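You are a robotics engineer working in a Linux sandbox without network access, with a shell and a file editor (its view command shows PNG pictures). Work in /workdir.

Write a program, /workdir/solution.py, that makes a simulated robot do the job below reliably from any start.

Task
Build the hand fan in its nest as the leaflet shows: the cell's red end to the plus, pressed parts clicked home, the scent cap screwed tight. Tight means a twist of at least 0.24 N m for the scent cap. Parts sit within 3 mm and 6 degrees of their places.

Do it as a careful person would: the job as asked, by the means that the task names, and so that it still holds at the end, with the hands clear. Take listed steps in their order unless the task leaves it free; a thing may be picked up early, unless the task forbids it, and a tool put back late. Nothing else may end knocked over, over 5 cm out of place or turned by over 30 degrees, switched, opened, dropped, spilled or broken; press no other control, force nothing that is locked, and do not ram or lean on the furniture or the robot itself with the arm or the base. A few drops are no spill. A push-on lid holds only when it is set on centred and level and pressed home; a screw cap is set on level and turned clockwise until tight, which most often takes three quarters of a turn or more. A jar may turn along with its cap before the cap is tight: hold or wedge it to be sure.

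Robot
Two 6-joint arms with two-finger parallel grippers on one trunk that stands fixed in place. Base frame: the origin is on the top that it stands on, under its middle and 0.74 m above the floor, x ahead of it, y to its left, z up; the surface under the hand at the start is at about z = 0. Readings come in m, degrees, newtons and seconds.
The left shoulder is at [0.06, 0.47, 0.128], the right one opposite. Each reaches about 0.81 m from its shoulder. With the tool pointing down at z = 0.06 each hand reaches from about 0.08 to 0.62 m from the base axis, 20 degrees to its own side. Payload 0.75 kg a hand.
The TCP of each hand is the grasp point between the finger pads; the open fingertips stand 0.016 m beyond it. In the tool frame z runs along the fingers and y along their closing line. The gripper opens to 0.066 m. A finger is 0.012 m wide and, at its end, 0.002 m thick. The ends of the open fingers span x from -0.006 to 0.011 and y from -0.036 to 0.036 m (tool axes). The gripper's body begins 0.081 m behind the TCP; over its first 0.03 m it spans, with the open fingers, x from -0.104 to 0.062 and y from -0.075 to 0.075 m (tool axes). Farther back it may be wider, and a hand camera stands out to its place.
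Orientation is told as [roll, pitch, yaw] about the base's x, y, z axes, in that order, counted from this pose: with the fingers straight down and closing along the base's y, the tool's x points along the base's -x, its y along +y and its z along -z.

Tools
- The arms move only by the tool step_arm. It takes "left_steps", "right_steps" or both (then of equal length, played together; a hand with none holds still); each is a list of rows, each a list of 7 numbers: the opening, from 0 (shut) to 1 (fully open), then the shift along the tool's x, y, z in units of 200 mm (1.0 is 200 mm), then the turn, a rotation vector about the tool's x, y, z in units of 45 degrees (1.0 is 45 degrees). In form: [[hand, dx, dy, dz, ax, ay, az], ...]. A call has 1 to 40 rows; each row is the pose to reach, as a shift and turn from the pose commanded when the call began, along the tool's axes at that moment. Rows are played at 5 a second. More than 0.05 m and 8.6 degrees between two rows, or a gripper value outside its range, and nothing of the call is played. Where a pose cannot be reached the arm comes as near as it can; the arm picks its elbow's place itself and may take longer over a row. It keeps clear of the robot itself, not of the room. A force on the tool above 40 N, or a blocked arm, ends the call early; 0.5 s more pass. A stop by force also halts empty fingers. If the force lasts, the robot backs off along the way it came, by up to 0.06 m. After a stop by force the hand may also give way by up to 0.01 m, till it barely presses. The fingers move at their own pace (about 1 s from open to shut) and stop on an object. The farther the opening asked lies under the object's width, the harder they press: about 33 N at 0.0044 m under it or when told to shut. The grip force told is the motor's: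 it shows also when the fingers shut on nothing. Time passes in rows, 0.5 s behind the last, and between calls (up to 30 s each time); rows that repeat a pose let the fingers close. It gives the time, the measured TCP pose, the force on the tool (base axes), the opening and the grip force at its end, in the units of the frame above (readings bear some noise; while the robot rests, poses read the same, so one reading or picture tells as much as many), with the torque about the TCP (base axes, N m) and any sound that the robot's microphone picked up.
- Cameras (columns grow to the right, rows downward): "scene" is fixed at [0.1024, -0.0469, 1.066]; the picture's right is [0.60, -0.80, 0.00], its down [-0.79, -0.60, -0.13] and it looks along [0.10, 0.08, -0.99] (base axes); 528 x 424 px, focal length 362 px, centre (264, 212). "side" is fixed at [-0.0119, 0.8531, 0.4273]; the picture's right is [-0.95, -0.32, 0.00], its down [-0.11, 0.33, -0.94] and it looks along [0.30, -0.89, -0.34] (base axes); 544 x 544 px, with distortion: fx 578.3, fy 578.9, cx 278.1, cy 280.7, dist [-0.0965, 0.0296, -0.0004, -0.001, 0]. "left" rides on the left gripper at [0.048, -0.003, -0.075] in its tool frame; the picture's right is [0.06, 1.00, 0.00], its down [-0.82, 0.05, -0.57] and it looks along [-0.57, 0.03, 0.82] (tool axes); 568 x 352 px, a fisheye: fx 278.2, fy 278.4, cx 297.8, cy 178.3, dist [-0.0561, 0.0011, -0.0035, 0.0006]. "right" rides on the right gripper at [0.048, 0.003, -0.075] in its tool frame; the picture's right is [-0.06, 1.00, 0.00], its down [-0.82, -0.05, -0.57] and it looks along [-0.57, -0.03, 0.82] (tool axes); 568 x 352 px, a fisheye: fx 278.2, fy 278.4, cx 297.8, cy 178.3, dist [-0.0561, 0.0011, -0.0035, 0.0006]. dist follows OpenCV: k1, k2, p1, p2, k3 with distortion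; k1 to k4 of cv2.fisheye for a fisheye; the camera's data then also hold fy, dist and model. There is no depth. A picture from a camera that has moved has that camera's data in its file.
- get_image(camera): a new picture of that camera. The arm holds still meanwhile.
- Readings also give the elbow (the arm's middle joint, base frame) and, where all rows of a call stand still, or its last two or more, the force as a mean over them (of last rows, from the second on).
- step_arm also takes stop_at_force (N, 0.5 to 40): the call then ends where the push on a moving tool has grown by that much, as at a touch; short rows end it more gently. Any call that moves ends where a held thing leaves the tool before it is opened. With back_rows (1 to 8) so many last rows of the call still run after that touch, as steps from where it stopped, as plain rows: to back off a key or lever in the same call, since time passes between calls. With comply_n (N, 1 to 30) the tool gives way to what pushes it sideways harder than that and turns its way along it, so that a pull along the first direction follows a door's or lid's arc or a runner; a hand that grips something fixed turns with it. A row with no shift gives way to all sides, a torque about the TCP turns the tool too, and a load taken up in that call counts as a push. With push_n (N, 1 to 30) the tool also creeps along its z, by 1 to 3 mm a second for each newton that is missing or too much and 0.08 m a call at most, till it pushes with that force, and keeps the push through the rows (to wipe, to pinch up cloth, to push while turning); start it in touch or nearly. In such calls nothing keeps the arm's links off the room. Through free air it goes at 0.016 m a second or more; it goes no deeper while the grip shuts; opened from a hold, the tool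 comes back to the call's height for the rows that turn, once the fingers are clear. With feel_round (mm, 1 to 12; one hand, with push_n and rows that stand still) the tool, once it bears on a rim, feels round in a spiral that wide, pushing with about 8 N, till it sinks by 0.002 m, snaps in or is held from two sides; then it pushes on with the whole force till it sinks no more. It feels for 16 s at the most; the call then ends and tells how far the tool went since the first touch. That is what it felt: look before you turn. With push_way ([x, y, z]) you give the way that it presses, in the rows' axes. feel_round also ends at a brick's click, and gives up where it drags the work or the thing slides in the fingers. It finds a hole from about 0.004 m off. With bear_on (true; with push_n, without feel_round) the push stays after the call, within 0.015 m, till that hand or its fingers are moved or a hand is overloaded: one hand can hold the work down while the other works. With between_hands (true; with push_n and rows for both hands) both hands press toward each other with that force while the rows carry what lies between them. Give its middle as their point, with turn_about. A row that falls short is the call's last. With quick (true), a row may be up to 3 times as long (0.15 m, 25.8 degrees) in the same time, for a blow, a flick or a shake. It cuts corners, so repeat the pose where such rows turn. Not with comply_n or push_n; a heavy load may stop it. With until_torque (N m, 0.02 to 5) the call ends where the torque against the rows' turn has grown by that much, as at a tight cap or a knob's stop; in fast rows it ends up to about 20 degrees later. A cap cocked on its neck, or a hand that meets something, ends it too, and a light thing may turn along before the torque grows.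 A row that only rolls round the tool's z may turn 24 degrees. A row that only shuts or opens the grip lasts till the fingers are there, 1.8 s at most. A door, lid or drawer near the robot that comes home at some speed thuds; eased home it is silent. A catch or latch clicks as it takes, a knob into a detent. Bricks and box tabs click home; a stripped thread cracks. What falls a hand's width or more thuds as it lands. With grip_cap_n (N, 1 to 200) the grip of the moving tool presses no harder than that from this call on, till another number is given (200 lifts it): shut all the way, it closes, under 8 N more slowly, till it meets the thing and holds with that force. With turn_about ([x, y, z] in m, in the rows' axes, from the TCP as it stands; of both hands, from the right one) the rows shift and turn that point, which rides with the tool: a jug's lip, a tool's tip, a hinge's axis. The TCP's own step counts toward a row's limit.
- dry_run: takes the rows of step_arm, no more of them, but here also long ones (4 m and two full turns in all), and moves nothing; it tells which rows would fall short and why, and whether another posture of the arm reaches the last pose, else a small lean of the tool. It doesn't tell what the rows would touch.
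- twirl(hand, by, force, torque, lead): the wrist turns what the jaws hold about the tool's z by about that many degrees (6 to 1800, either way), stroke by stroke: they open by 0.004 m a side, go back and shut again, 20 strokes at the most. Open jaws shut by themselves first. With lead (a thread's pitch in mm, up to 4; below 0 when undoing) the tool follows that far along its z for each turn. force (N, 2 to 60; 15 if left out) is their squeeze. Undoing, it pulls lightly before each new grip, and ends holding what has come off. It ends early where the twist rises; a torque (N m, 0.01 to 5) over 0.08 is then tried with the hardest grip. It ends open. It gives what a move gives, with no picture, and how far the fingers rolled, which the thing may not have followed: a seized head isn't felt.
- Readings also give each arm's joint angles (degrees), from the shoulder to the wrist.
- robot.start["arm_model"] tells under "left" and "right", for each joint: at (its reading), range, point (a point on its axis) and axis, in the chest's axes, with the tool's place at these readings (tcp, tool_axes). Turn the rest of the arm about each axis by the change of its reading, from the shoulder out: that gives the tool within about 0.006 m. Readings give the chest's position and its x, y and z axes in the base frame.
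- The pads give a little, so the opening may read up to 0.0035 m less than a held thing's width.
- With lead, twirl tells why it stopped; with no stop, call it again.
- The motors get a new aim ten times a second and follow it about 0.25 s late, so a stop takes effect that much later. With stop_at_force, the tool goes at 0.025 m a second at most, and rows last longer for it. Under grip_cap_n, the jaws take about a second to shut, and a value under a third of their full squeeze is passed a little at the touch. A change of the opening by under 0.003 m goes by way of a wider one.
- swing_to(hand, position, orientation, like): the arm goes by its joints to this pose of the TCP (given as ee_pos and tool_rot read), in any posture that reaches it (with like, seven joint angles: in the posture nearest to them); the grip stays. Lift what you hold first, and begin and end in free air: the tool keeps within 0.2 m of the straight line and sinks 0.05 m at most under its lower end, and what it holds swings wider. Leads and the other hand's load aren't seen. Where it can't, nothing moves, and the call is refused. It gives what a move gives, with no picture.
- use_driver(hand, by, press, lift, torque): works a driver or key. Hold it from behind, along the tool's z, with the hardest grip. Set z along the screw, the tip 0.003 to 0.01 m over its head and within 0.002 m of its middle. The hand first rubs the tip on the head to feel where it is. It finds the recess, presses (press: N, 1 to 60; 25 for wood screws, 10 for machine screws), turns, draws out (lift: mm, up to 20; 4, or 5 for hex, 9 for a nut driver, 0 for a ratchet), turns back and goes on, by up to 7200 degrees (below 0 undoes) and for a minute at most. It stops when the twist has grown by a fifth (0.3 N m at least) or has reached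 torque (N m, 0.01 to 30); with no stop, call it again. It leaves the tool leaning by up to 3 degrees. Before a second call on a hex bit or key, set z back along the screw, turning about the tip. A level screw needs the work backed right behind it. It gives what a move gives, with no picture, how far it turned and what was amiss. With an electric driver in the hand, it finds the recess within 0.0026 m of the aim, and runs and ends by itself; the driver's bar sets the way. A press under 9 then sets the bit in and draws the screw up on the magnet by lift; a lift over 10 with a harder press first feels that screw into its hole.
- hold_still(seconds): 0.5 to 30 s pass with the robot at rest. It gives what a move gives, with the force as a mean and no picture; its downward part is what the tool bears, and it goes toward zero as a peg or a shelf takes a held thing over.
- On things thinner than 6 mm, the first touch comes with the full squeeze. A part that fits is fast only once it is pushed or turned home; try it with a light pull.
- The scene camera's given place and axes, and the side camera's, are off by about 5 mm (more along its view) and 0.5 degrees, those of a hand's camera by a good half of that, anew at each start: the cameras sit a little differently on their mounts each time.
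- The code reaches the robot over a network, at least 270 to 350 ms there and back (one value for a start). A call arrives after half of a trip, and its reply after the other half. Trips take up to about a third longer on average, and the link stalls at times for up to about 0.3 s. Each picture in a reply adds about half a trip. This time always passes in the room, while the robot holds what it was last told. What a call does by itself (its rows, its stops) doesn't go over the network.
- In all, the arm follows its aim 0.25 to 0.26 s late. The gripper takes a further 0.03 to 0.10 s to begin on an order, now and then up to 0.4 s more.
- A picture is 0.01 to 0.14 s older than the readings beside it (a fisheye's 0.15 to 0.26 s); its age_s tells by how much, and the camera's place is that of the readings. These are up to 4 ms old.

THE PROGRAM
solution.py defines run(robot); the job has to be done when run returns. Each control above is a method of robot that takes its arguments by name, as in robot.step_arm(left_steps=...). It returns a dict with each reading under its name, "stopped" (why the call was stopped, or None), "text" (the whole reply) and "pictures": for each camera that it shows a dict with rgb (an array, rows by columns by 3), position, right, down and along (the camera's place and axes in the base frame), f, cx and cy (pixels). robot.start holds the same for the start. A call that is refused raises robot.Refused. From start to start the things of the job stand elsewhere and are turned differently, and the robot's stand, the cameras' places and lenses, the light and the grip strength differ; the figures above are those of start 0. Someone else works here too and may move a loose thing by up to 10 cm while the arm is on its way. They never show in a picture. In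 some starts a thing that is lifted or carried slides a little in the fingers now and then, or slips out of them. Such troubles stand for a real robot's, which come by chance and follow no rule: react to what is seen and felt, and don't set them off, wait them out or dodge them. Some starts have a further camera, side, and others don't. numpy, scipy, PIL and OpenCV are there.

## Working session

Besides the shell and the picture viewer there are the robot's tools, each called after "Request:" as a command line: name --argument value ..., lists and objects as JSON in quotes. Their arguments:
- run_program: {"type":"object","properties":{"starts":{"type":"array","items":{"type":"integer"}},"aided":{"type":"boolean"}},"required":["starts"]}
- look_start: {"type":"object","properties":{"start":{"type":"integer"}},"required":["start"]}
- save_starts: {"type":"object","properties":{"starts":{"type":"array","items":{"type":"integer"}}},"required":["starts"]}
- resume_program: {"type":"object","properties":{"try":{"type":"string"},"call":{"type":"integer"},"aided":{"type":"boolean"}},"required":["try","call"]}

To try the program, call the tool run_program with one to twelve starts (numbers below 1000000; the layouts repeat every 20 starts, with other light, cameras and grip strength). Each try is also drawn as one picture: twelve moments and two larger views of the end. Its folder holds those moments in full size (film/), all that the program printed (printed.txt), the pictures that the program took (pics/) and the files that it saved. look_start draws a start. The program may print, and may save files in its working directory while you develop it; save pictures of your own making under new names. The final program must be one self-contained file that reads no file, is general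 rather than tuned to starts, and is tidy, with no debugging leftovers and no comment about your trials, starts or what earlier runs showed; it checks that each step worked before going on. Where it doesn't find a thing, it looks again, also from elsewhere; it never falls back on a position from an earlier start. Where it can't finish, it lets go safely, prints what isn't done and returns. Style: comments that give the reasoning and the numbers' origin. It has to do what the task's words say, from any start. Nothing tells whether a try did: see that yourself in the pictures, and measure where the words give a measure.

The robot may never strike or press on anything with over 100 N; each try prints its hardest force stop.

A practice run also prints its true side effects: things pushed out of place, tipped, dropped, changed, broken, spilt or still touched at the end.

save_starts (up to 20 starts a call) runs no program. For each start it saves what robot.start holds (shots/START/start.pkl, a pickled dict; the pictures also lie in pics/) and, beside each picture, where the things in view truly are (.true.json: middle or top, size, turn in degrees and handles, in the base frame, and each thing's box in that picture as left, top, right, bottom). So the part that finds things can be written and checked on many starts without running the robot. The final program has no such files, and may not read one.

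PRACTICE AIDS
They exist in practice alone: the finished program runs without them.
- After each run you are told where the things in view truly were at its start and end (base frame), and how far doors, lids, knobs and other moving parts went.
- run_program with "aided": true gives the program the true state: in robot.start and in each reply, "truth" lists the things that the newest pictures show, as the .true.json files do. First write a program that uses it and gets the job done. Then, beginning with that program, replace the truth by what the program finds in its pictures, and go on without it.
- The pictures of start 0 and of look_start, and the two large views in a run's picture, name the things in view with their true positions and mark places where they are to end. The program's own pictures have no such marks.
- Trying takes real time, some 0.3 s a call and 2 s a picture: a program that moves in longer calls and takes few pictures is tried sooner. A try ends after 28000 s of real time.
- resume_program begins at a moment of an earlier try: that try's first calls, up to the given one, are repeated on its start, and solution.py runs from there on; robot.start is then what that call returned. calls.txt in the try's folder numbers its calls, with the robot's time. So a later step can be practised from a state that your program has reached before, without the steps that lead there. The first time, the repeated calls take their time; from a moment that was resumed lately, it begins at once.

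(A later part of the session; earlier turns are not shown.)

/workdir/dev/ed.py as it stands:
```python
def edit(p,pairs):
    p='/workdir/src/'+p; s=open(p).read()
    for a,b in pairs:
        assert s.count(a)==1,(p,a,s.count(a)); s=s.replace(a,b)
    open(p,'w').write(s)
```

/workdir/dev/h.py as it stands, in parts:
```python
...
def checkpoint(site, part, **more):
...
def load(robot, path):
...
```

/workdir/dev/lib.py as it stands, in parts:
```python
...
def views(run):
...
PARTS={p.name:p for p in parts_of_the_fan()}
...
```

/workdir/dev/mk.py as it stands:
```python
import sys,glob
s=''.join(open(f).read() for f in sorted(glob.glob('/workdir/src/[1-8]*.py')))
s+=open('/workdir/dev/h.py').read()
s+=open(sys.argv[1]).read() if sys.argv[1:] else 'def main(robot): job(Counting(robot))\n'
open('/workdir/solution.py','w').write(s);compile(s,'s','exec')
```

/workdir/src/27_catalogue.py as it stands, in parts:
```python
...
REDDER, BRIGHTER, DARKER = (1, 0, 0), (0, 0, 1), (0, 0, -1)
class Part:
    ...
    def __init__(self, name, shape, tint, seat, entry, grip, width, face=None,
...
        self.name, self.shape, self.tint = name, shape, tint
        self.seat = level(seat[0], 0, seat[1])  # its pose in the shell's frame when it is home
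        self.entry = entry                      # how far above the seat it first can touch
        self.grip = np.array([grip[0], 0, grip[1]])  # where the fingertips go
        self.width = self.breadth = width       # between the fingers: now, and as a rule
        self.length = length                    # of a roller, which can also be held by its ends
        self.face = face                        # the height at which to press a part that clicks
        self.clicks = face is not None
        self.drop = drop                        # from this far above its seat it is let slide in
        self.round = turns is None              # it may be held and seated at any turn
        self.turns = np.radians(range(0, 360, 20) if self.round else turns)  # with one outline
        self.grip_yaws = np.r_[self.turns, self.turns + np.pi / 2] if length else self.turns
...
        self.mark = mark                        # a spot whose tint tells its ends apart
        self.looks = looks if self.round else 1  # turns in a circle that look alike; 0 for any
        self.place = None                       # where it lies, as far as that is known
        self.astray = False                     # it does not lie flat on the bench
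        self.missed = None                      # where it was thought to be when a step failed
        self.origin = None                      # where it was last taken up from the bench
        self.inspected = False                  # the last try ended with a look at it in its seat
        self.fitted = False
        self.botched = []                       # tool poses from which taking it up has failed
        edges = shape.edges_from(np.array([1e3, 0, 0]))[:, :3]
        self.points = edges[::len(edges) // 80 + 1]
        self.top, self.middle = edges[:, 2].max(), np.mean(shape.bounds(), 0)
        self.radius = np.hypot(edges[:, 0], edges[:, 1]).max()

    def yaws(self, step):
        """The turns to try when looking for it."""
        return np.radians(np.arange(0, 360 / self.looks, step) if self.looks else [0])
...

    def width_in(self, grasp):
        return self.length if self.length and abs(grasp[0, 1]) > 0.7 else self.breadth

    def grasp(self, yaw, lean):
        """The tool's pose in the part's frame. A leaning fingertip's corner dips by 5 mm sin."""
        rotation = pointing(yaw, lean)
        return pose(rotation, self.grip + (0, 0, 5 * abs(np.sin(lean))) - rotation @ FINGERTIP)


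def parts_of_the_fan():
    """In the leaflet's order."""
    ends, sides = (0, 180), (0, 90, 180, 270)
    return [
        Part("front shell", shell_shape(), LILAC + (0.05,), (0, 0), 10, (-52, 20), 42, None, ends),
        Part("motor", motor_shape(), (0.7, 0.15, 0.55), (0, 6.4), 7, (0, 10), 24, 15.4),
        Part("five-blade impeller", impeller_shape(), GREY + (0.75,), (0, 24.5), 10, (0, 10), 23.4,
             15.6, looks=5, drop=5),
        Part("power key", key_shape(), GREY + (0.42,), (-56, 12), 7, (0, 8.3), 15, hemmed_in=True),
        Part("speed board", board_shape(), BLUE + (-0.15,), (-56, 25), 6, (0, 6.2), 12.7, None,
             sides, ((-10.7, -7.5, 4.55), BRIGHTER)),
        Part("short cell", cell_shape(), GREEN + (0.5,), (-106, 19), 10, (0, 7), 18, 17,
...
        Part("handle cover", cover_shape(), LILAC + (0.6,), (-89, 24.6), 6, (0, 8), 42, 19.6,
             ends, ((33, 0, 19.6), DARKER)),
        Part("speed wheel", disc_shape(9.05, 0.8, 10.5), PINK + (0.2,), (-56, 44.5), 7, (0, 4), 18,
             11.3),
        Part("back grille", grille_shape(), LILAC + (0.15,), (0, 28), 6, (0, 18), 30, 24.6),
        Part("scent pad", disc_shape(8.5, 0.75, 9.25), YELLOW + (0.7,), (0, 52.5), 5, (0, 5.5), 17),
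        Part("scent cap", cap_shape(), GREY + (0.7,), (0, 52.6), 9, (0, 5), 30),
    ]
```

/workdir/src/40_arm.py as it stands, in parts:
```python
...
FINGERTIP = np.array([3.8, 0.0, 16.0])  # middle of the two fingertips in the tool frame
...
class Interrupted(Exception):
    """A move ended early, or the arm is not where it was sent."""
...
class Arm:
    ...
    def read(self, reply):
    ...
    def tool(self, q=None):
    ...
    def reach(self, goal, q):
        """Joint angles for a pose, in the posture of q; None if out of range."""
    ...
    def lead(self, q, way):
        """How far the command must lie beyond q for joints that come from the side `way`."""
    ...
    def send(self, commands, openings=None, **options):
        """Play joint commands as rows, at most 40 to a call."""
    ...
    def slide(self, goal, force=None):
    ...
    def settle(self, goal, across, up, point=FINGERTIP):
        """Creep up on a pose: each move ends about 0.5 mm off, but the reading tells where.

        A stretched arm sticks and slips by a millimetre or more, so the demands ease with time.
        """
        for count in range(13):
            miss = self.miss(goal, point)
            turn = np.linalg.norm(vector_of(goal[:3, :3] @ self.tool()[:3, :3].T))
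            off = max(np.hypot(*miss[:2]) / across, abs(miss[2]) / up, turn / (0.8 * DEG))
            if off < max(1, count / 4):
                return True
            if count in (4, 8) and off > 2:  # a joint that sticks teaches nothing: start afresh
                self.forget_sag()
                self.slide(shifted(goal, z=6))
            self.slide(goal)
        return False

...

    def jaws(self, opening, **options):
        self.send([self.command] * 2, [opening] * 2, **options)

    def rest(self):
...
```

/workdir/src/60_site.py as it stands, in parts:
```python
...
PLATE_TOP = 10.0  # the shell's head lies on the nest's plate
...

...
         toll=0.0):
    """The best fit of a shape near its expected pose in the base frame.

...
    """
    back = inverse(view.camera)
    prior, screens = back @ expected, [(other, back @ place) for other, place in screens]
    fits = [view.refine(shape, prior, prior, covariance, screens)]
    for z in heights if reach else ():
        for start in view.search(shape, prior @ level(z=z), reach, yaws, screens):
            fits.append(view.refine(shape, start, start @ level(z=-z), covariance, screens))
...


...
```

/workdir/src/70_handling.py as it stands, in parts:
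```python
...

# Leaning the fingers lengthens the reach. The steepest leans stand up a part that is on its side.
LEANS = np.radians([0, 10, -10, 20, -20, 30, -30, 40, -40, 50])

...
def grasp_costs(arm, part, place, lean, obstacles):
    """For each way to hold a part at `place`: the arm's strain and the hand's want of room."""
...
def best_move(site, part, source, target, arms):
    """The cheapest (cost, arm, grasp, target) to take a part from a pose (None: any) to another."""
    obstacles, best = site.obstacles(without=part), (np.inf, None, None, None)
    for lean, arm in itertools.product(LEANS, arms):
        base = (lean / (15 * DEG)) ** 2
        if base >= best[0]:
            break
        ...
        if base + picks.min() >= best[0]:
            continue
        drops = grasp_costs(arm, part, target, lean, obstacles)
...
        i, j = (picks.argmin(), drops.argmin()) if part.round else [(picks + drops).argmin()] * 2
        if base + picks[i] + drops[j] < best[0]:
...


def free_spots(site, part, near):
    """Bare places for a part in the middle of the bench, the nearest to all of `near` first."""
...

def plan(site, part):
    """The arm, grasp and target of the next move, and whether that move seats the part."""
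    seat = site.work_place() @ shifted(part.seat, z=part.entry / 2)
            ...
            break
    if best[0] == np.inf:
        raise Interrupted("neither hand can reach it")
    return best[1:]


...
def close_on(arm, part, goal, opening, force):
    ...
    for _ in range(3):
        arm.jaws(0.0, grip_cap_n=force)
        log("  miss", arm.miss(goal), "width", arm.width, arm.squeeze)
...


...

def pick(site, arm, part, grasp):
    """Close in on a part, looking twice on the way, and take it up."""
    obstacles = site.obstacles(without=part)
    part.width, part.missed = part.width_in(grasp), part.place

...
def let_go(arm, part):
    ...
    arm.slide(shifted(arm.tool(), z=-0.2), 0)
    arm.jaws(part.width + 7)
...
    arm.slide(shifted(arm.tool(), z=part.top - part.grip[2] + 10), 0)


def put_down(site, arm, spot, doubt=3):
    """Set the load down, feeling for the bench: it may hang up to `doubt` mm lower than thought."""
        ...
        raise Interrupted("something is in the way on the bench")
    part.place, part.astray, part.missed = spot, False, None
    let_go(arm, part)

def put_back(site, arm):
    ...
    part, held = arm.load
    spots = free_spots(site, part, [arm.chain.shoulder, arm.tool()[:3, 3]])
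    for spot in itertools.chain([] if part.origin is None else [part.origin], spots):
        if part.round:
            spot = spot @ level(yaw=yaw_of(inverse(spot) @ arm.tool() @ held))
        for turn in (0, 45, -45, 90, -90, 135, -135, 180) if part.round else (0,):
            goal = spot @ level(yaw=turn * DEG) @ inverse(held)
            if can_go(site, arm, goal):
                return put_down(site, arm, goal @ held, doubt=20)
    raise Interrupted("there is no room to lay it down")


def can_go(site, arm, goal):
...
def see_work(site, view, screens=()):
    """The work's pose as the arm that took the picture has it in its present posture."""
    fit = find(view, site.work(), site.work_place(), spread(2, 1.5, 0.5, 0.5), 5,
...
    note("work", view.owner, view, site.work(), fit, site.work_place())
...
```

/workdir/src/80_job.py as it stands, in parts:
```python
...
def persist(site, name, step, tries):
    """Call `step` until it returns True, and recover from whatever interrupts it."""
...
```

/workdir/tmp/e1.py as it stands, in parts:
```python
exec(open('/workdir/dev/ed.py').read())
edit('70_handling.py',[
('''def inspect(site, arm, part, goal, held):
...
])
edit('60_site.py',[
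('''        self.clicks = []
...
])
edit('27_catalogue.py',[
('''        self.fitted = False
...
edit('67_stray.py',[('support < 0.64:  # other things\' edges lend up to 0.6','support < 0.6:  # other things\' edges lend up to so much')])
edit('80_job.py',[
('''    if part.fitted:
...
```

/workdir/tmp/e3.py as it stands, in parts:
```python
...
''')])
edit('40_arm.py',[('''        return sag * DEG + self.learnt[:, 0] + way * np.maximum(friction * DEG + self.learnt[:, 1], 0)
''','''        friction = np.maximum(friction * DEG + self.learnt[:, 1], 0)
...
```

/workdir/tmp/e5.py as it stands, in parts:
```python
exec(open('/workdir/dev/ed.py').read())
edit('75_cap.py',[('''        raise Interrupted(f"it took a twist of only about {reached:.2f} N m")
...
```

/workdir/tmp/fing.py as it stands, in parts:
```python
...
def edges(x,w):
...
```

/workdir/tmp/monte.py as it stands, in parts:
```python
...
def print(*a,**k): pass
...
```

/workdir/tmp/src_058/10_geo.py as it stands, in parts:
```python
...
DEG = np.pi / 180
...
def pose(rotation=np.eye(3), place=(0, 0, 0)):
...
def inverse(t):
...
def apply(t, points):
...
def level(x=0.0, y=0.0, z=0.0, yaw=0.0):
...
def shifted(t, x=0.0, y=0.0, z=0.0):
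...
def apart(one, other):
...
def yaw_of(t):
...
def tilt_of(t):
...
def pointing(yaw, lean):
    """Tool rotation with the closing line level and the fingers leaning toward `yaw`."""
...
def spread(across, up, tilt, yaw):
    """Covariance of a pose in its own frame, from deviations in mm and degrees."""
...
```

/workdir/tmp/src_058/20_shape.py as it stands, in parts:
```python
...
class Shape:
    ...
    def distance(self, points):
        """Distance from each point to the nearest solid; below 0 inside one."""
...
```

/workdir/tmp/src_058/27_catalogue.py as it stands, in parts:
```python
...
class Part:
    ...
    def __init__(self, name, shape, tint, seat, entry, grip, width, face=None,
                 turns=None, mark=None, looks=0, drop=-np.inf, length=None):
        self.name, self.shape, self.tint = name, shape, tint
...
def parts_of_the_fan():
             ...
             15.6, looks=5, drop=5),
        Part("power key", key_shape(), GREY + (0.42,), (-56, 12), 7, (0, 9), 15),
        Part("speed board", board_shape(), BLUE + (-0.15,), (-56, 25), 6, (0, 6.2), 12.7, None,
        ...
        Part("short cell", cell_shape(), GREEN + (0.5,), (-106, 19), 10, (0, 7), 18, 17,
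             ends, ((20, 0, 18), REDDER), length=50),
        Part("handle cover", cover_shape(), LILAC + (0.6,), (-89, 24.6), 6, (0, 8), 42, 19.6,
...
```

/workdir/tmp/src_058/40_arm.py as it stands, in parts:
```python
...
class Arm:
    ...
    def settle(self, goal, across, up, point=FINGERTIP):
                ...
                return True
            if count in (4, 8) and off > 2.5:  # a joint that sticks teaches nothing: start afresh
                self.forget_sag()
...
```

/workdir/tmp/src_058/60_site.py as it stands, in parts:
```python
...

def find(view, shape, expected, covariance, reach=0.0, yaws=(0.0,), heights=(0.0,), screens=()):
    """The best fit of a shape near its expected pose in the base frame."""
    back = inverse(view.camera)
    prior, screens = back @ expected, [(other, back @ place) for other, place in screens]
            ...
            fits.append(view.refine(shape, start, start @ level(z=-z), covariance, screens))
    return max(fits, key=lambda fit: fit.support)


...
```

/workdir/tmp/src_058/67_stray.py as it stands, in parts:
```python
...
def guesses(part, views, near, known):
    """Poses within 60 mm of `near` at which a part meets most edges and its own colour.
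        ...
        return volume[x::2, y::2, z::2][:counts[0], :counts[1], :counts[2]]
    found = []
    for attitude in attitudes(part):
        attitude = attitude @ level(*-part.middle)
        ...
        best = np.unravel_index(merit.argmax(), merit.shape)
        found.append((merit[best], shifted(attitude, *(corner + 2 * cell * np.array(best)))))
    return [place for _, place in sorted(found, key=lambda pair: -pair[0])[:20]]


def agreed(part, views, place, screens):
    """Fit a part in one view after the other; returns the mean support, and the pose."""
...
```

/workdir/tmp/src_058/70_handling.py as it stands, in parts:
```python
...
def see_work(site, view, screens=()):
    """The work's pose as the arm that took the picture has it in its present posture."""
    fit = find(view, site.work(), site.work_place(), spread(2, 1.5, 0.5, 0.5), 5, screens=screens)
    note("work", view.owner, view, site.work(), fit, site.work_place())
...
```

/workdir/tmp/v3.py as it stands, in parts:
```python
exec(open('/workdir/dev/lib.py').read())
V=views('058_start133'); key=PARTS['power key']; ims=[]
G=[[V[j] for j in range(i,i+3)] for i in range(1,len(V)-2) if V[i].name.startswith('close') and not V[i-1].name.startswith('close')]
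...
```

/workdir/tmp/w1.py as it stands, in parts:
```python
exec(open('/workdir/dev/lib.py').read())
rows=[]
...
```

```bash
cd /workdir; cp -r src tmp/src_058; python3 - <<'EOF'
exec(open('/workdir/dev/ed.py').read())
edit('27_catalogue.py',[
("turns=None, mark=None, looks=0, drop=-np.inf, length=None):","turns=None, mark=None, looks=0, drop=-np.inf, length=None, hemmed_in=False):"),
("        self.mark = mark  ","""        # Where ribs and posts hem its seat in, the fingers can open only across the handle.
        self.cramped = hemmed_in & (np.abs(np.sin(self.grip_yaws)) > 0.1)
        self.mark = mark  """),
("(-56, 12), 7, (0, 9), 15),","(-56, 12), 7, (0, 8.3), 15, hemmed_in=True),"),
("ends, ((20, 0, 18), REDDER), length=50),","ends, ((20, 0, 18), REDDER), length=50, hemmed_in=True),"),
])
edit('70_handling.py',[
("""        drops = grasp_costs(arm, part, target, lean, obstacles)
""","""        drops = grasp_costs(arm, part, target, lean, obstacles)
        drops[part.cramped & (target[2, 3] > PLATE_TOP)] = np.inf
"""),
("""    arm.jaws(part.width + 7)
    arm.slide(shifted(arm.tool(), z=part.top""","""    arm.jaws(part.width + 7)
    if arm.width < part.width + 4:  # wedged between its neighbours, the fingers would lift the work
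        arm.jaws(arm.width - 0.5)
    arm.slide(shifted(arm.tool(), z=part.top"""),
("""spread(2, 1.5, 0.5, 0.5), 5, screens=screens)""","""spread(2, 1.5, 0.5, 0.5), 5,
               screens=screens, toll=0.005)"""),
])
edit('80_job.py',[
("""    pick(site, arm, part, grasp)
""","""    pick(site, arm, part, grasp)
    if part.round:  # whichever way it has turned out to lie, the hand is to arrive as planned
        target = target @ level(yaw=yaw_of(grasp @ arm.load[1]))
""")])
edit('60_site.py',[
('''def find(view, shape, expected, covariance, reach=0.0, yaws=(0.0,), heights=(0.0,), screens=()):
    """The best fit of a shape near its expected pose in the base frame."""
''','''def find(view, shape, expected, covariance, reach=0.0, yaws=(0.0,), heights=(0.0,), screens=(),
         toll=0.0):
    """The best fit of a shape near its expected pose in the base frame.

    For a thing that cannot have moved, each square mm that a fit lies off costs `toll` of support.
    """
'''),
("    return max(fits, key=lambda fit: fit.support)\n","    return max(fits, key=lambda fit: fit.support - toll * apart(fit.place, prior) ** 2)\n")])
edit('40_arm.py',[("off > 2.5:  # a joint","off > 2:  # a joint")])
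EOF
cat > tmp/g1.py <<'EOF'
exec(open('/workdir/dev/lib.py').read())
import inspect as I
V=views('058_start133'); key=PARTS['power key']
G=[[V[j] for j in range(i,i+3)] for i in range(1,len(V)-2) if V[i].name.startswith('close') and not V[i-1].name.startswith('close')]
src=open('/workdir/src/67_stray.py').read().replace("return [place for _, place in sorted(found, key=lambda pair: -pair[0])[:20]]","return sorted(found, key=lambda pair: -pair[0])")
exec(src)
for vs in G[:6]:
    near=vs[0].expected[:3,3]; t=time.time(); F=guesses(key,vs,near,[]); t=time.time()-t
    row=[]
    for tilt in range(0,97,12):
        B=[f for f in F if abs(tilt_of(f[1])/DEG-tilt)<1][:3]; t1=time.time()
        A=[agreed(key,vs,b[1],[]) for b in B]
        row.append('%d: %.2f '%(tilt,B[0][0])+'/'.join('%.2f@%d'%(a[0],tilt_of(a[1])/DEG) for a in A))
    print('%.1fs %.2fs'%(t,time.time()-t1),near,'\n   '+'\n   '.join(row[3:]))
EOF
python3 tmp/g1.py
```

```text
3.8s 0.07s [424.89 -29.1    6.  ] 
   36: 0.73 0.54@32/0.56@32/0.58@29
   48: 0.74 0.55@49/0.59@52/0.53@34
   60: 0.73 0.61@57/0.61@55/0.42@64
   72: 0.67 0.51@63/0.68@80/0.63@58
   84: 0.64 0.82@89/0.82@89/0.47@70
   96: 0.64 0.83@89/0.82@89/0.82@91
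3.4s 0.08s [425.14 -26.29   8.78] 
   36: 0.75 0.56@31/0.66@35/0.60@34
   48: 0.74 0.69@55/0.59@36/0.67@37
   60: 0.72 0.51@56/0.49@47/0.52@39
   72: 0.68 0.52@60/0.85@66/0.53@56
   84: 0.64 0.46@76/0.45@76/0.44@74
   96: 0.61 0.44@98/0.48@93/0.42@111
3.4s 0.07s [436.01 -21.64   8.91] 
   36: 0.77 0.66@34/0.63@32/0.56@29
   48: 0.73 0.63@35/0.65@37/0.67@36
   60: 0.70 0.51@47/0.52@45/0.80@62
   72: 0.67 0.84@66/0.46@58/0.50@62
   84: 0.62 0.45@69/0.85@66/0.46@72
   96: 0.60 0.41@100/0.38@106/0.41@101
3.4s 0.08s [200.   0.   6.] 
   36: 0.76 0.54@24/0.49@26/0.56@23
   48: 0.72 0.51@41/0.53@31/0.54@34
   60: 0.71 0.52@52/0.45@52/0.50@53
   72: 0.67 0.46@70/0.48@66/0.49@69
   84: 0.65 0.74@93/0.75@93/0.50@87
   96: 0.66 0.75@93/0.48@90/0.55@103
3.4s 0.08s [200.47   1.46   6.  ] 
   36: 0.75 0.60@25/0.60@24/0.60@23
   48: 0.73 0.58@49/0.51@44/0.53@45
   60: 0.68 0.58@55/0.59@54/0.56@52
   72: 0.64 0.49@77/0.62@58/0.47@74
   84: 0.67 0.94@90/0.92@90/0.90@92
   96: 0.68 0.93@91/0.84@93/0.93@90
4.1s 0.08s [200.8   -2.01   6.  ] 
   36: 0.77 0.55@22/0.56@23/0.56@26
   48: 0.74 0.52@45/0.56@44/0.45@37
   60: 0.72 0.46@52/0.46@54/0.43@44
   72: 0.68 0.38@71/0.41@71/0.46@72
   84: 0.66 0.61@80/0.62@79/0.44@90
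   96: 0.68 0.71@92/0.45@102/0.48@94
```

```bash
cd /workdir; python3 - <<'EOF'
exec(open('/workdir/dev/ed.py').read())
edit('67_stray.py',[
("    found = []\n    for attitude","    found = {}\n    for attitude"),
("""        found.append((merit[best], shifted(attitude, *(corner + 2 * cell * np.array(best)))))
    return [place for _, place in sorted(found, key=lambda pair: -pair[0])[:20]]
""","""        found.setdefault(round(tilt_of(attitude) / DEG), []).append(
            (merit[best], shifted(attitude, *(corner + 2 * cell * np.array(best)))))
    # So coarse a rating favours the tilts at which edges crowd together: keep the best of each.
    return [place for rated in found.values()
            for _, place in sorted(rated, key=lambda pair: -pair[0])[:12]]
""")])
EOF
cat tmp/stray.py; cat dev/exp_drop2.py; cat dev/exp_steps.py; nproc
```

```text
exec(open('/workdir/dev/lib.py').read())
def log(*a): pass
cases=[]
for r in sorted(glob.glob('/workdir/runs/053_*')):
    run=os.path.basename(r); V=[v for v in views(run) if v.name.startswith('drop')]
    for k,g in itertools.groupby(V,lambda v:(v.name,tuple(v.expected[:3,3]))): cases.append((run,list(g)))
def setup(run,vs):
    site=state(run,'done-1'); T={}
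    for v in vs:
        for t in v.truth: T[t['name']]=t
    name=vs[0].name[5:]
    for p,f in zip(site.parts,vs[0].fitted):
        p.fitted=f; t=T.get(p.name)
        p.place=true_place(t) if t and not f and p.name!=name and t['centre'][2]*1000<p.top/2+3 and (t['tilt']<5 or 'cell' in p.name) else None
    site.fixtures=[]
    return site,[p for p in site.parts if p.name==name][0],T.get(name)
if __name__=='__main__':
  sel=[int(a) for a in sys.argv[1:]]; out={}
  for i,(run,vs) in enumerate(cases):
    if sel and i not in sel: continue
    site,part,t=setup(run,vs); t0=time.time(); G=guesses(part,vs,vs[0].expected[:3,3],site.obstacles()); t1=time.time()
    R=[agreed(part,vs,g,[(site.work(),site.work_place())]) for g in G]; k=int(np.argmax([r[0] for r in R])); s,pl=R[k]
    mid=apply(pl,np.mean(part.shape.bounds(),0)); c=np.array(t['centre'])*1000 if t else mid*0
    print(i,run[-2:],part.name,len(vs),'true tilt',t and t['tilt'],'| rank',k,'sup %.2f'%s,'tilt %.0f'%(tilt_of(pl)/DEG),'err',(mid-c).round(),'%.0f+%.0fs'%(t1-t0,time.time()-t1),flush=True)
    pickle.dump((G,R),open(f'/workdir/tmp/stray_{i}.pkl','wb'))
def true_place(t):
    p=level(t['centre'][0]*1000,t['centre'][1]*1000,0,(t['yaw']+(0 if 'impeller' in t['name'] else 90))*DEG)
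    return p@level(52.5) if t['name']=='front shell' else p
def upright(p):
    t=TRUTH[p.name]; return (t['tilt']<3 or 'cell' in p.name) and t['centre'][2]*1000<p.top/2+2.5
def drop(site,part,mode,rng):
    arm,grasp,target,final=plan(site,part); park(site,site.arms[arm is site.arms[0]]); pick(site,arm,part,grasp)
    held=arm.load[1]; here=arm.tool()@held
    if mode=='work' and not final: put_down(site,arm,target); return drop(site,part,mode,rng)
    if mode=='work':
        side=np.sign(arm.sign*1.); end=shifted(target,z=part.entry/2+10); begin=shifted(end,0,side*(65+min(part.radius,35)))
        stop=shifted(end,0,side*rng.uniform(0,55)); what='work'
        travel(site,arm,lifted_clear(site,arm,begin@inverse(held)))
        goal=lifted_clear(site,arm,shifted(stop,z=max(0,50-stop[2,3]))@inverse(held))
    else:
        V=[p for p in site.parts if p is not part and p.place is not None and upright(p)]
        V.sort(key=lambda p:apart(p.place,here)); goal=None
        for v in V:
            a=rng.uniform(0,6.28); d=rng.uniform(0.2,1)*(min(v.radius,35)+min(part.radius,30))
            g=shifted(arm.tool(),*(v.place[:2,3]+d*np.array([np.cos(a),np.sin(a)])-here[:2,3]),50-here[2,3])
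            if strain(arm,g)<3 and body_room(g,site.obstacles())>20: goal=g; what=v.name; break
        if goal is None: put_back(site,arm); return True
    path=route(arm,goal,site.obstacles()); arm.follow(path[:-1] or path); arm.opening=part.width+8; arm.load=None
    arm.follow(path[-1:]); arm.jaws(part.width+8); at=(goal@held)[:3,3]
    arm.slide(shifted(arm.tool(),z=25)); arm.opening=66
    park(site,arm); arm.robot.get_image(camera='scene')
    t=TRUTH[part.name]; c=np.array(t['centre'])*1000
    log('DROP',part.name,'on',what,'from',at.round(),'moved',(c-at)[:2].round(),'z',c[2].round(),'tilt',t['tilt'],'OK' if upright(part) else 'BAD',
        [(p.name,TRUTH[p.name]['tilt']) for p in site.parts if p is not part and p.place is not None and not upright(p)])
    if upright(part) and rng.random()<0.8:
        part.place=true_place(t); return True
    part.missed=goal@held; site.upset=True
    return False
def to_bench(site,part):
    if part.place is None or site.in_doubt: seek(site,part)
    if part.place is None: raise Interrupted('not seen')
    if part.astray:
        arm,grasp,target,final=plan(site,part); log('## stray',part.name,arm.side,'lean',round(tilt_of(grasp@pose(DOWN))/DEG),part.width_in(grasp))
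        park(site,site.arms[arm is site.arms[0]]); pick(site,arm,part,grasp); put_down(site,arm,target); park(site,arm)
    site.arms[0].robot.get_image(camera='scene'); t=TRUTH[part.name]
    log('RESULT',brief(t),'OK' if upright(part) else 'BAD',part.place[:3,3]); return True
def main(robot):
    robot=Counting(robot); site=Site(robot); rng=np.random.default_rng(int(robot.start['pictures']['scene']['rgb'].sum()))
    persist(site,'s',set_up,3); checkpoint(site,'done-1'); k0=int(rng.integers(1,8)); building=True; bad=0
    for k,part in enumerate(site.parts):
        try:
            if site.upset: recover(site)
            for mode in (['work'] if building and k>=k0 else [])+['victim']*(k>=k0):
                if part.place is None or site.in_doubt: break
                if not drop(site,part,mode,rng):
                    bad+=1; ok=persist(site,part.name,partial(to_bench,part=part),3) and (upright(part) or 'pad' in part.name)
                    if not ok: log('RESULT FAIL',brief(TRUTH[part.name])); building=False; break
            if bad>=5: break
            if building and k<10: building=persist(site,part.name,partial(advance,part=part),4)
        except Interrupted as e:
            log('!!',e); site.upset=True
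def step(site, k, low=-12, limit=20):
    part = site.parts[k]; t=time.time()
    cost, arm, grasp, target = best_move(site, part, part.place, site.work_place() @ shifted(part.seat, z=part.entry/2), site.arms)
    print("##", part.name, cost, arm and arm.side, time.time()-t)
    for other in site.arms:
        if other is not arm and abs(other.tool()[1, 3]) < 400: park(site, other)
    held = pick(site, arm, part, grasp)
    travel(site, arm, shifted(target @ inverse(held), z=part.entry/2 + 14), part, held)
    held, goal = aim(site, arm, part, held, part.seat)
    arm.settle(shifted(goal, z=part.entry + 3), 0.8, 1)
    held, goal = aim(site, arm, part, held, part.seat)
    print("  settled", arm.settle(shifted(goal, z=part.entry + 3), 0.4, 1, tries=10))
    dump(site, "above%d" % k, side=arm.side, held=held, goal=goal)
    probe(arm, goal, part.entry + 2, low, limit)
    arm.slide(shifted(arm.tool(), z=0.3))
    aim(site, arm, part, held, part.seat)
    arm.jaws(part.width + 8)
    arm.slide(shifted(goal, z=25))
    view = look(arm)
    fit = find(view, site.work(), site.work_place(), spread(2, 1.5, 0.5, 0.5), 5, screens=[(part.shape, goal @ held)])
    note("work", arm, view, site.work(), fit, site.work_place())
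    fit2 = find(view, part.shape, view.camera @ fit.place @ part.seat, spread(1, 3, 2, 2), 3, part.yaws(8) if part.round else (0,), heights=(-3,0,3,6), screens=[(site.work(), view.camera @ fit.place)])
    note("seated", arm, view, part.shape, fit2, view.camera @ fit.place @ part.seat)
    part.place, part.fitted = None, True
    dump(site, "done%d" % k)
def main(robot):
    print(os.getcwd(), os.path.exists("/workdir/src"))
    site = aided_site(robot); dump(site, "cal")
    for k in (0, 1): step(site, k)
2
```

```bash
cd /workdir; ls runs/053* | head; cat > tmp/g2.py <<'EOF'
exec(open('/workdir/dev/lib.py').read())
for run in ('058_start133','058_start140'):
  V=views(run)
  G=[[V[j] for j in range(i,i+3)] for i in range(1,len(V)-2) if V[i].name.startswith('close') and not V[i-1].name.startswith('close')]
  for vs in G[:6]:
    key=PARTS[vs[0].name[6:]]
    near=vs[0].expected[:3,3]; t=time.time(); F=guesses(key,vs,near,[]); t1=time.time()
    s,p=max((agreed(key,vs,g,[]) for g in F),key=lambda a:a[0]); print(key.name,'%.1f+%.1fs'%(t1-t,time.time()-t1),round(s,2),round(tilt_of(p)/DEG),apply(p,key.middle))
EOF
python3 tmp/g2.py
cat > dev/resume_tpl.py <<'EOF'
def main(robot):
    site,_=load(robot,PATH); SITE[:]=[site]
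    for a in site.arms: a.robot.n=CALL
    k=sum(p.fitted for p in site.parts)
    if UPSET:
        for a in site.arms: a.read(robot.start); a.command=a.q+a.lead(a.q,0); a.in_step=False; a.opening=0 if a.squeeze>5 else a.width
        site.upset=True; site.parts[k].missed=site.parts[k].place
    steps=[(f"fitting the {part.name}", partial(advance, part=part), TRIES) for part in site.parts]+[("tightening", tighten, 3)]
    steps=steps[k:k+COUNT]
    while steps and persist(site,*steps[0]):
        steps.pop(0); checkpoint(site,"done%d"%k); k+=1
    persist(site,"clearing",withdraw,4); print('left:',[s[0] for s in steps])
EOF
cat > dev/res.py <<'EOF'
import sys,glob,subprocess,pickle
# usage: res.py RUN TAG [CALL|0] [COUNT] [TRIES]
a=sys.argv[1:]+['0','12','12'][len(sys.argv)-3:]
path=glob.glob(f'/workdir/runs/{a[0]}*/state_{a[1]}.pkl')[0]; n=pickle.load(open(path,'rb'))['n']; call=int(a[2]) or n
open('/workdir/tmp/res_exp.py','w').write(f'PATH={path!r}; CALL={call}; UPSET={call!=n}; COUNT={a[3]}; TRIES={a[4]}\n'+open('/workdir/dev/resume_tpl.py').read())
subprocess.run(['python3','/workdir/dev/mk.py','/workdir/tmp/res_exp.py']); print('resume at call',call)
EOF
python3 dev/res.py 058_start133 done2 254 1 6
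```

```text
runs/053_start90:
calls.txt
film.png
notes.txt
printed.txt
solution.py
state_done-1.pkl

runs/053_start91:
calls.txt
power key 3.7+2.3s 0.83 90 [427.84 -27.46   7.23]
power key 3.6+2.3s 0.87 67 [435.6  -23.54   6.6 ]
power key 3.8+2.3s 0.85 66 [434.94 -24.81   6.76]
power key 3.6+2.5s 0.76 93 [201.56   5.45   6.52]
power key 3.7+2.4s 0.94 90 [201.87   4.11   5.58]
power key 3.7+2.2s 0.71 93 [201.67   5.66   6.34]
front shell 7.6+4.8s 0.88 3 [401.05 -10.21  32.72]
resume at call 254
```

Request:
resume_program --try "058_start133" --call 254 --aided true

```text
start 133: the program ran to its end; ended at 941 s after 360 calls; force stops 0; side effects: none; picture: runs/061_start133/film.png
truly, at the start (base frame, m): front shell middle [0.34, 0.445, 0.017], turned -99.0 degrees; power key middle [0.433, -0.028, 0.006], turned -40.0 degrees; speed board middle [0.344, 0.295, 0.014], turned 111.0 degrees; scent pad middle [0.211, -0.083, 0.005], turned -122.0 degrees; motor middle [0.191, 0.221, 0.014], turned 98.0 degrees; five-blade impeller middle [0.421, 0.15, 0.008], turned 124.0 degrees; short cell middle [0.248, 0.016, 0.009], turned -131.0 degrees; handle cover middle [0.461, -0.115, 0.01], turned -111.0 degrees; speed wheel middle [0.272, -0.12, 0.006], turned -18.0 degrees; back grille middle [0.285, -0.311, 0.015], turned 42.0 degrees; scent cap middle [0.398, -0.266, 0.007], turned -73.0 degrees; short cell rest middle [0.37, -0.075, 0.004], turned 0.0 degrees; hand fan leaflet middle [0.639, 0.04, 0.133], turned -90.0 degrees; three-blade propeller middle [0.434, -0.369, 0.01], turned -70.0 degrees; speed knob middle [0.33, -0.4, 0.007], turned -90.0 degrees
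truly, at the end (base frame, m): front shell middle [0.397, 0.04, 0.027], turned -90.0 degrees; power key middle [0.426, -0.027, 0.008], turned -92.0 degrees; speed board middle [0.344, 0.295, 0.014], turned 111.0 degrees; scent pad middle [0.211, -0.083, 0.005], turned -122.0 degrees; motor middle [0.449, 0.041, 0.03], turned 98.0 degrees; five-blade impeller middle [0.45, 0.041, 0.042], turned 121.0 degrees; short cell middle [0.248, 0.016, 0.009], turned -131.0 degrees; handle cover middle [0.461, -0.115, 0.01], turned -111.0 degrees; speed wheel middle [0.272, -0.12, 0.006], turned -18.0 degrees; back grille middle [0.285, -0.311, 0.015], turned 42.0 degrees; scent cap middle [0.398, -0.266, 0.007], turned -73.0 degrees; battery lid middle [0.325, -0.485, 0.009], turned -88.0 degrees; speed knob middle [0.33, -0.4, 0.007], turned -90.0 degrees; long cell middle [0.305, -0.595, 0.013], turned -90.0 degrees; long cell rest middle [0.325, -0.595, 0.004], turned -90.0 degrees; three-blade propeller middle [0.434, -0.369, 0.01], turned -70.0 degrees
fitting the power key: neither hand can reach it
fitting the power key: neither hand can reach it
fitting the power key: neither hand can reach it
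fitting the power key: neither hand can reach it
fitting the power key: neither hand can reach it
fitting the power key: neither hand can reach it
left: ['fitting the power key']
```

```bash
cd /workdir; ls -d runs/0[3-6]* | wc -l; grep -h -o "fitting the [a-z -]*: .*" runs/0{4,5}*/printed.txt | sort | uniq -c | sort -rn | head -40; grep -l "slipped\|turned in\|slid in" runs/*/printed.txt | tr '\n' ' '; grep -v "merit\|found\|mark" runs/061_start133/notes.txt | cut -c1-200 | head
```

```text
103
     14 fitting the power key: neither hand can reach it
     11 fitting the five-blade impeller: it is not to be seen
      7 fitting the power key: it is no longer where it was
      7 fitting the five-blade impeller: the work is not as it should be
      4 fitting the speed board: it is no longer where it was
      3 fitting the power key: the fingers did not close on it
      3 fitting the motor: it is no longer where it was
      3 fitting the front shell: it is no longer where it was
      3 fitting the five-blade impeller: it is no longer where it was
      2 fitting the speed board: it is not to be seen
      2 fitting the five-blade impeller: stopped in row 4 (left hand): the held thing left the tool; the commanded pose is now the measured one
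      2 fitting the five-blade impeller: it has turned in the fingers
      2 fitting the back grille: it is no longer where it was
      2 fitting the back grille: it has slid in the fingers
      1 fitting the speed wheel: it is no longer where it was
      1 fitting the speed wheel: it has slid in the fingers
      1 fitting the speed board: something is in the way on the bench
      1 fitting the short cell: stopped in row 8 (right hand): the held thing left the tool; the commanded pose is now the measured one
      1 fitting the scent pad: it does not go into its seat
      1 fitting the scent cap: the hand does not get to the cap
      1 fitting the power key: there is no free way for the hand
      1 fitting the power key: the work is not as it should be
      1 fitting the handle cover: something is in the way on the bench
      1 fitting the handle cover: it is no longer where it was
      1 fitting the handle cover: it has slid in the fingers
      1 fitting the front shell: it is not home
      1 fitting the five-blade impeller: the arm did not get where it was sent
      1 fitting the five-blade impeller: stopped in row 8 (left hand): the held thing left the tool; the commanded pose is now the measured one
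      1 fitting the five-blade impeller: stopped in row 5 (left hand): the held thing left the tool; the commanded pose is now the measured one
      1 fitting the five-blade impeller: stopped in row 2 (right hand): the held thing left the tool; the commanded pose is now the measured one
      1 fitting the five-blade impeller: stopped in row 14 (left hand): the held thing left the tool; the commanded pose is now the measured one
      1 fitting the five-blade impeller: it is not home
      1 fitting the five-blade impeller: a pose is out of reach
      1 fitting the back grille: stopped in row 9 (left hand): the held thing left the tool; the commanded pose is now the measured one
      1 fitting the back grille: stopped in row 5 (right hand): the held thing left the tool; the commanded pose is now the measured one
      1 fitting the back grille: stopped in row 1 (right hand): the held thing left the tool; the commanded pose is now the measured one
runs/029_start71/printed.txt runs/034_start50/printed.txt runs/034_start54/printed.txt runs/034_start71/printed.txt runs/043_start62/printed.txt runs/050_start82/printed.txt runs/050_start84/printed.txt runs/053_start94/printed.txt runs/054_start103/printed.txt runs/054_start109/printed.txt   closer [424.56 -29.24   6.  ] sup 0.80 [427.69 -27.79   7.38] tilt 91 ['er key [426 -27   8] y-92 t90']
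  plan inf 2.5066233461421943
      ~ 258 0 [-1.93 -1.27 -3.59] [ 0.5  1.1 -4.8] [ 0.2  -0.05  0.18  0.09 -0.48  0.21]
!! fitting the power key neither hand can reach it ['er key [426 -27   8] y-92 t90'] ['er key [426 -27   8] y-92 t90'] None
  closer [427.69 -27.79   7.38] sup 0.82 [427.72 -27.89   7.48] tilt 92 ['er key [426 -27   8] y-92 t90']
  plan inf 2.5066233461421943
      ~ 258 0 [-1.93 -1.27 -3.59] [ 0.5  1.1 -4.8] [ 0.2  -0.05  0.18  0.09 -0.48  0.21]
!! fitting the power key neither hand can reach it ['er key [426 -27   8] y-92 t90'] ['er key [426 -27   8] y-92 t90'] None
  closer [427.72 -27.89   7.48] sup 0.80 [427.35 -27.97   7.5 ] tilt 90 ['er key [426 -27   8] y-92 t90']
  plan inf 2.5066233461421943
```

```bash
cd /workdir; python3 - <<'EOF'
import glob,re,numpy as np
R=[]
for f in glob.glob('runs/05[0-8]*/notes.txt'):
    part=None
    for l in open(f):
        if l.startswith('## '): part=l[3:14]
        m=re.match(r'  miss \[(.*?)\] width',l)
        if m: R.append((part,np.array(m.group(1).split(),float),f[5:17]))
M=np.array([r[1] for r in R]); print(len(M),M.std(0),[(t,(np.abs(M).max(1)>t).sum()) for t in (2.3,3,4,5,6)])
for r in R:
    if np.abs(r[1]).max()>3.6: print(r)
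EOF
cat runs/059_start133/printed.txt runs/060_start133/printed.txt | cut -c1-200; head -60 runs/060_start133/notes.txt | cut -c1-130
```

```text
1026 [0.72058908 0.79762302 1.04095827] [(2.3, np.int64(47)), (3, np.int64(13)), (4, np.int64(3)), (5, np.int64(2)), (6, np.int64(1))]
('back grille', array([-0.36,  2.33, -5.6 ]), '058_start141')
('power key r', array([-2.06, -1.49, -8.31]), '058_start133')
('power key l', array([ 0.24,  3.72, -2.93]), '058_start133')
('power key l', array([1.4 , 0.39, 4.5 ]), '050_start85/')
right plain mean [0.81 1.39 0.74] max [3.41 4.17 2.03]
right relax mean [1.1  1.18 0.6 ] max [2.66 2.75 1.84]
right slow mean [0.45 1.75 0.64] max [1.4  3.76 1.39]
left plain mean [0.58 1.27 0.69] max [1.47 2.9  1.58]
left relax mean [0.59 0.6  0.47] max [2.1  1.48 1.  ]
left slow mean [0.51 1.58 0.62] max [1.48 2.8  1.27]
right 1 mean [1.61 1.05 1.22 0.08] max [4.08 2.72 3.39 0.4 ]
right 0.5 mean [1.29 1.   0.9  0.5 ] max [3.64 2.66 4.09 4.7 ]
right 0 mean [1.16 0.96 1.18 0.76] max [3.24 1.73 3.79 4.8 ]
right -0.3 mean [1.36 0.86 1.35 0.64] max [5.26 2.21 6.   4.9 ]
[50.67 37.56 60.92 -1.99 71.78 11.31] [[ 0.   -0.26  0.42 -0.   -0.31  0.05]
 [-0.21  0.15  0.08 -0.97 -0.38 -0.45]]
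left 1 mean [1.34 0.9  1.23 0.05] max [3.67 1.99 4.29 0.3 ]
left 0.5 mean [0.88 0.86 0.69 0.86] max [1.93 2.21 1.81 6.1 ]
left 0 mean [0.95 0.78 0.69 0.81] max [2.33 1.98 1.99 4.5 ]
left -0.3 mean [0.9  1.04 0.74 1.11] max [3.03 3.1  3.   4.8 ]
[56.42 26.88 79.18 -3.17 63.9  17.4 ] [[ 0.1  -0.11  0.12 -0.02 -0.26  0.1 ]
 [-0.    0.15  0.09 -0.66 -0.04 -0.27]]
r rest [ 0.    0.   -0.01  0.    0.06  0.  ] [-0.11 -0.11  0.01] [-0.92 -1.51 -0.91]
r rest [ 0.   -0.   -0.02  0.    0.06  0.  ] [-0.11 -0.11  0.1 ] [-0.72 -1.16 -0.9 ]
r rest [ 0.   -0.01 -0.02  0.    0.07  0.  ] [-0.11 -0.11  0.2 ] [-0.32 -0.85 -0.99]
r rest [ 0.01 -0.01 -0.04  0.    0.07  0.  ] [-0.11 -0.01  0.3 ] [-0.73 -0.96 -0.61]
r rest [ 0.   -0.02 -0.05 -0.    0.06 -0.  ] [-0.01 -0.01  0.4 ] [-0.6  -0.72 -1.21]
r rest [ 0.   -0.03 -0.05 -0.    0.07 -0.  ] [-0.01 -0.01  0.5 ] [ 0.42  0.11 -0.16]
r hold [ 0.   -0.01 -0.09 -0.01  0.07  0.  ] [0.11 0.11 0.6 ] [ 0.45  0.24 -0.2 ]
r hold [ 0.   -0.02 -0.1  -0.01  0.08  0.  ] [0.12 0.11 0.7 ] [ 0.36  0.37 -0.2 ]
r hold [ 0.01 -0.01 -0.11 -0.01  0.07  0.  ] [0.11 0.21 0.7 ] [ 0.28  0.25 -0.2 ]
r open [ 0.   -0.01 -0.12 -0.01  0.07 -0.  ] [0.21 0.21 0.8 ] [ 0.33  0.07 -0.08]
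r shut [ 0.   -0.02 -0.12 -0.01  0.07 -0.  ] [0.22 0.21 0.9 ] [ 0.14  0.14 -0.48]
r open [ 0.02 -0.03 -0.13 -0.06  0.08  0.01] [0.23 0.21 1.  ] [ 0.42  0.48 -0.6 ]
r shut [ 0.02 -0.02 -0.13 -0.07 -0.06  0.02] [0.56 0.64 1.  ] [1.34 1.24 0.31]
r open [ 0.02 -0.02 -0.1  -0.07 -0.12  0.02] [0.67 0.65 0.9 ] [1.54 1.6  0.65]
r shut [-0.01 -0.05 -0.16  0.1   0.3   0.03] [-0.42 -0.08  1.21] [-2.72 -3.43 -0.84]
r open [-0.   -0.05 -0.17  0.1   0.2   0.03] [-0.2   0.24  1.3 ] [1.4  1.54 0.65]
r shut [ 0.   -0.04 -0.17  0.2   0.29  0.02] [-0.74  0.24  1.21] [0.73 0.55 0.24]
r open [ 0.   -0.07 -0.12  0.19  0.16  0.02] [-0.52  0.45  1.3 ] [1.67 1.38 0.64]
r shut [ 0.   -0.07 -0.12  0.14  0.15  0.03] [-0.41  0.34  1.2 ] [1.22 1.73 0.46]
r open [ 0.01 -0.07 -0.09  0.14  0.1   0.03] [-0.41  0.45  1.1 ] [0.53 0.99 0.19]
r shut [-0.01 -0.07 -0.08  0.3   0.2  -0.  ] [-0.96  0.37  1.  ] [0.76 0.85 0.27]
r rest [-0.01 -0.07 -0.08  0.3   0.2  -0.  ] [-0.96  0.37  1.  ] [1.31 1.82 0.34]
r rest [ 0.01 -0.07 -0.08  0.25  0.2   0.01] [-0.94  0.36  1.  ] [-0.66 -0.42 -0.34]
r rest [ 0.01 -0.07 -0.08  0.25  0.2   0.01] [-0.94  0.36  1.  ] [-0.35 -0.24 -0.14]
r long [ 0.02 -0.08 -0.08  0.21  0.21  0.02] [-0.93  0.34  1.1 ] [-0.24 -0.26  0.04]
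r long [ 0.01 -0.07 -0.09  0.2   0.2   0.02] [-0.84  0.34  1.1 ] [-0.34 -0.37 -0.26]
r long [ 0.02 -0.07 -0.11  0.21  0.2   0.02] [-0.84  0.44  1.2 ] [-0.31 -0.38 -0.13]
l rest [-0.    0.   -0.02 -0.   -0.   -0.  ] [ 0.1 -0.1  0.1] [ 0.5  -0.62 -0.39]
l rest [-0.02  0.   -0.02  0.04 -0.01 -0.02] [ 0.09 -0.11  0.1 ] [ 0.1  -0.9  -0.56]
l rest [-0.01 -0.   -0.03  0.04 -0.01 -0.01] [ 0.09 -0.21  0.2 ] [ 0.27 -0.47 -0.61]
l rest [-0.01 -0.03 -0.    0.03 -0.06 -0.01] [ 0.1  -0.22  0.31] [ 0.24 -0.78 -0.65]
l rest [-0.   -0.02 -0.05  0.03 -0.02 -0.01] [ 0.11 -0.33  0.41] [ 0.33 -0.6  -0.39]
l rest [-0.   -0.02 -0.05  0.03 -0.02 -0.01] [ 0.11 -0.33  0.41] [ 0.22 -0.76 -0.24]
l hold [-0.   -0.02 -0.07  0.03 -0.02 -0.01] [ 0.21 -0.43  0.61] [ 0.4  -0.85 -0.24]
l hold [-0.   -0.05 -0.08  0.03 -0.   -0.01] [ 0.21 -0.43  0.9 ] [ 0.38 -0.51 -0.15]
l hold [ 0.01 -0.06 -0.08  0.02 -0.03 -0.  ] [ 0.22 -0.55  1.01] [ 0.44 -0.69 -0.07]
l open [ 0.02 -0.05 -0.04  0.13 -0.47  0.03] [ 0.57 -2.06  1.  ] [ 2.73 -4.21  0.48]
l shut [ 0.02 -0.08  0.01  0.13 -0.49  0.03] [ 0.46 -1.95  0.99] [ 1.26 -1.98 -0.1 ]
l open [ 0.02 -0.09  0.    0.13 -0.49  0.03] [ 0.46 -1.96  1.09] [ 0.79 -1.33 -0.58]
l shut [ 0.02 -0.09  0.    0.13 -0.49  0.03] [ 0.46 -1.96  1.09] [ 0.85 -1.41 -0.56]
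l open [ 0.02 -0.09 -0.02  0.13 -0.43  0.03] [ 0.46 -1.85  1.2 ] [ 1.   -1.41 -0.32]
l shut [ 0.02 -0.1  -0.    0.13 -0.45  0.03] [ 0.45 -1.84  1.21] [ 0.84 -1.36 -0.51]
l open [ 0.01 -0.11  0.01  0.13 -0.44  0.02] [ 0.45 -1.74  1.21] [ 1.3  -1.92  0.46]
l shut [ 0.02 -0.12  0.02  0.13 -0.44  0.03] [ 0.35 -1.74  1.21] [ 1.08 -1.6  -0.23]
l open [ 0.02 -0.13  0.03  0.13 -0.43  0.03] [ 0.35 -1.64  1.21] [ 1.52 -2.12  0.4 ]
l shut [ 0.02 -0.13  0.03  0.13 -0.43  0.03] [ 0.35 -1.64  1.21] [ 1.09 -1.62 -0.13]
l open [ 0.02 -0.13  0.03  0.13 -0.43  0.03] [ 0.35 -1.64  1.21] [ 1.48 -2.16  0.59]
l shut [ 0.02 -0.16  0.08  0.13 -0.45  0.03] [ 0.25 -1.54  1.2 ] [ 1.09 -1.8  -0.18]
l rest [ 0.02 -0.17  0.08  0.13 -0.45  0.03] [ 0.25 -1.54  1.3 ] [ 0.67 -1.48 -0.24]
l rest [ 0.02 -0.17  0.08  0.13 -0.45  0.03] [ 0.25 -1.54  1.3 ] [ 1.07 -1.12 -0.08]
l rest [ 0.02 -0.17  0.08  0.13 -0.45  0.03] [ 0.25 -1.54  1.3 ] [ 0.89 -1.05 -0.05]
l long [-0.01 -0.18  0.04  0.12 -0.44  0.02] [ 0.55 -1.54  1.6 ] [ 0.67 -1.05 -0.42]
l long [-0.01 -0.19  0.04  0.12 -0.44  0.02] [ 0.55 -1.54  1.69] [ 0.62 -0.99 -0.43]
l long [-0.01 -0.21  0.05  0.12 -0.45  0.01] [ 0.55 -1.54  1.8 ] [ 0.65 -0.83 -0.45]
cpu 5.860366765999999
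```

```bash
cd /workdir; python3 - <<'EOF'
exec(open('/workdir/dev/ed.py').read())
edit('27_catalogue.py',[
("""        self.radius = np.hypot(edges[:, 0], edges[:, 1]).max()
""","""        self.radius = np.hypot(edges[:, 0], edges[:, 1]).max()
        below = np.linspace((grip[0], width / 2 + 2, 0), (grip[0], width / 2 + 2, grip[1]))
        self.ledge = below[shape.distance(below) < 0, 2].max(initial=0)  # what is under a finger
"""),
("""    def width_in(self""","""    def lying(self, place):
        \"\"\"The pose in the same attitude on the bench, with its middle over the origin.\"\"\"
        x, y, _ = apply(place, self.middle)
        return shifted(place, -x, -y, -apply(place, self.points)[:, 2].min())

    def width_in(self"""),
("""        rotation = pointing(yaw, lean)
        return pose(rotation, self.grip + (0, 0, 5 * abs(np.sin(lean))) - rotation @ FINGERTIP)
""","""        rotation, dip = pointing(yaw, lean), 5 * abs(np.sin(lean))
        tip = self.grip + (0, 0, dip)
        if abs(lean) > 35 * DEG:  # raised by so much, the pads would catch only its top edge
            tip = self.grip + 2.5 * rotation[:, 2]
            tip[2] = max(tip[2], self.ledge + 1.5 + dip)
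        return pose(rotation, tip - rotation @ FINGERTIP)
""")])
edit('40_arm.py',[
("""    def jaws(self, opening, **options):
        self.send([self.command] * 2, [opening] * 2, **options)
""","""    def jaws(self, opening):
        self.send([self.command] * 2, [opening] * 2)

    def shut(self, force):
        \"\"\"Close the fingers, first easing the joints that are on the verge of slipping.\"\"\"
        eased = (self.command + self.q + self.lead(self.q, 0)) / 2
        self.send([eased] * 3, [self.opening, 0.0, 0.0], grip_cap_n=force)
""")])
edit('70_handling.py',[
("arm.jaws(0.0, grip_cap_n=force)","arm.shut(force)"),
("""# Leaning the fingers lengthens the reach. The steepest leans stand up a part that is on its side.
LEANS = np.radians([0, 10, -10, 20, -20, 30, -30, 40, -40, 50])""","""# Leaning the fingers lengthens the reach. The steepest leans are for a part that is on its side.
LEANS = np.radians([0, 10, -10, 20, -20, 30, -30, 40, -40, 50, 70, 90])"""),
("""def plan(site, part):
""","""def turned_about(site, part, spot):
    \"\"\"The move that lays a part, still on its side, so that a hand can then stand it up.\"\"\"
    moves = []
    for yaw in np.radians(range(0, 360, 45)):
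        rest = spot @ level(yaw=yaw) @ part.lying(part.place)
        first = best_move(site, part, part.place, rest, site.arms)
        moves.append((first[0] + best_move(site, part, rest, spot, site.arms)[0], *first[1:]))
    return min(moves, key=lambda move: move[0])


def plan(site, part):
"""),
("""    if best[0] == np.inf:
        raise Interrupted("neither hand can reach it")""","""    for spot in itertools.islice(free_spots(site, part, shoulders), 3):
        if best[0] == np.inf and tilt_of(part.place) > 45 * DEG:
            best = *turned_about(site, part, spot), False
    if best[0] == np.inf:
        raise Interrupted("neither hand can reach it")"""),
("part.place, part.astray, part.missed = spot, False, None","part.place, part.astray, part.missed = spot, tilt_of(spot) > 5 * DEG, None"),
("""    spots = free_spots(site, part, [arm.chain.shoulder, arm.tool()[:3, 3]])
    for spot in itertools.chain([] if part.origin is None else [part.origin], spots):
        if part.round:
            spot = spot @ level(yaw=yaw_of(inverse(spot) @ arm.tool() @ held))
        for turn in (0, 45, -45, 90, -90, 135, -135, 180) if part.round else (0,):
            goal = spot @ level(yaw=turn * DEG) @ inverse(held)
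            if can_go(site, arm, goal):
                return put_down(site, arm, goal @ held, doubt=20)
    raise Interrupted("there is no room to lay it down")
""","""    spots = list(free_spots(site, part, [arm.chain.shoulder, arm.tool()[:3, 3]]))
    as_it_hangs = [shifted(part.lying(arm.tool() @ held), *spot[:2, 3]) for spot in spots]
    spots = spots if part.origin is None else [part.origin] + spots
    if part.round:
        spots = [level(*spot[:2, 3], 0, yaw_of(arm.tool() @ held) + turn * DEG)
                 for spot in spots[:30] for turn in (0, 45, -45, 90, -90, 135, -135, 180)]
    for spot in spots + as_it_hangs:
        if can_go(site, arm, spot @ inverse(held)):
            return put_down(site, arm, spot, doubt=20)
    raise Interrupted("there is no room to lay it down")
""")])
EOF
python3 dev/res.py 058_start133 done2 254 1 7
```

```text
resume at call 254
```

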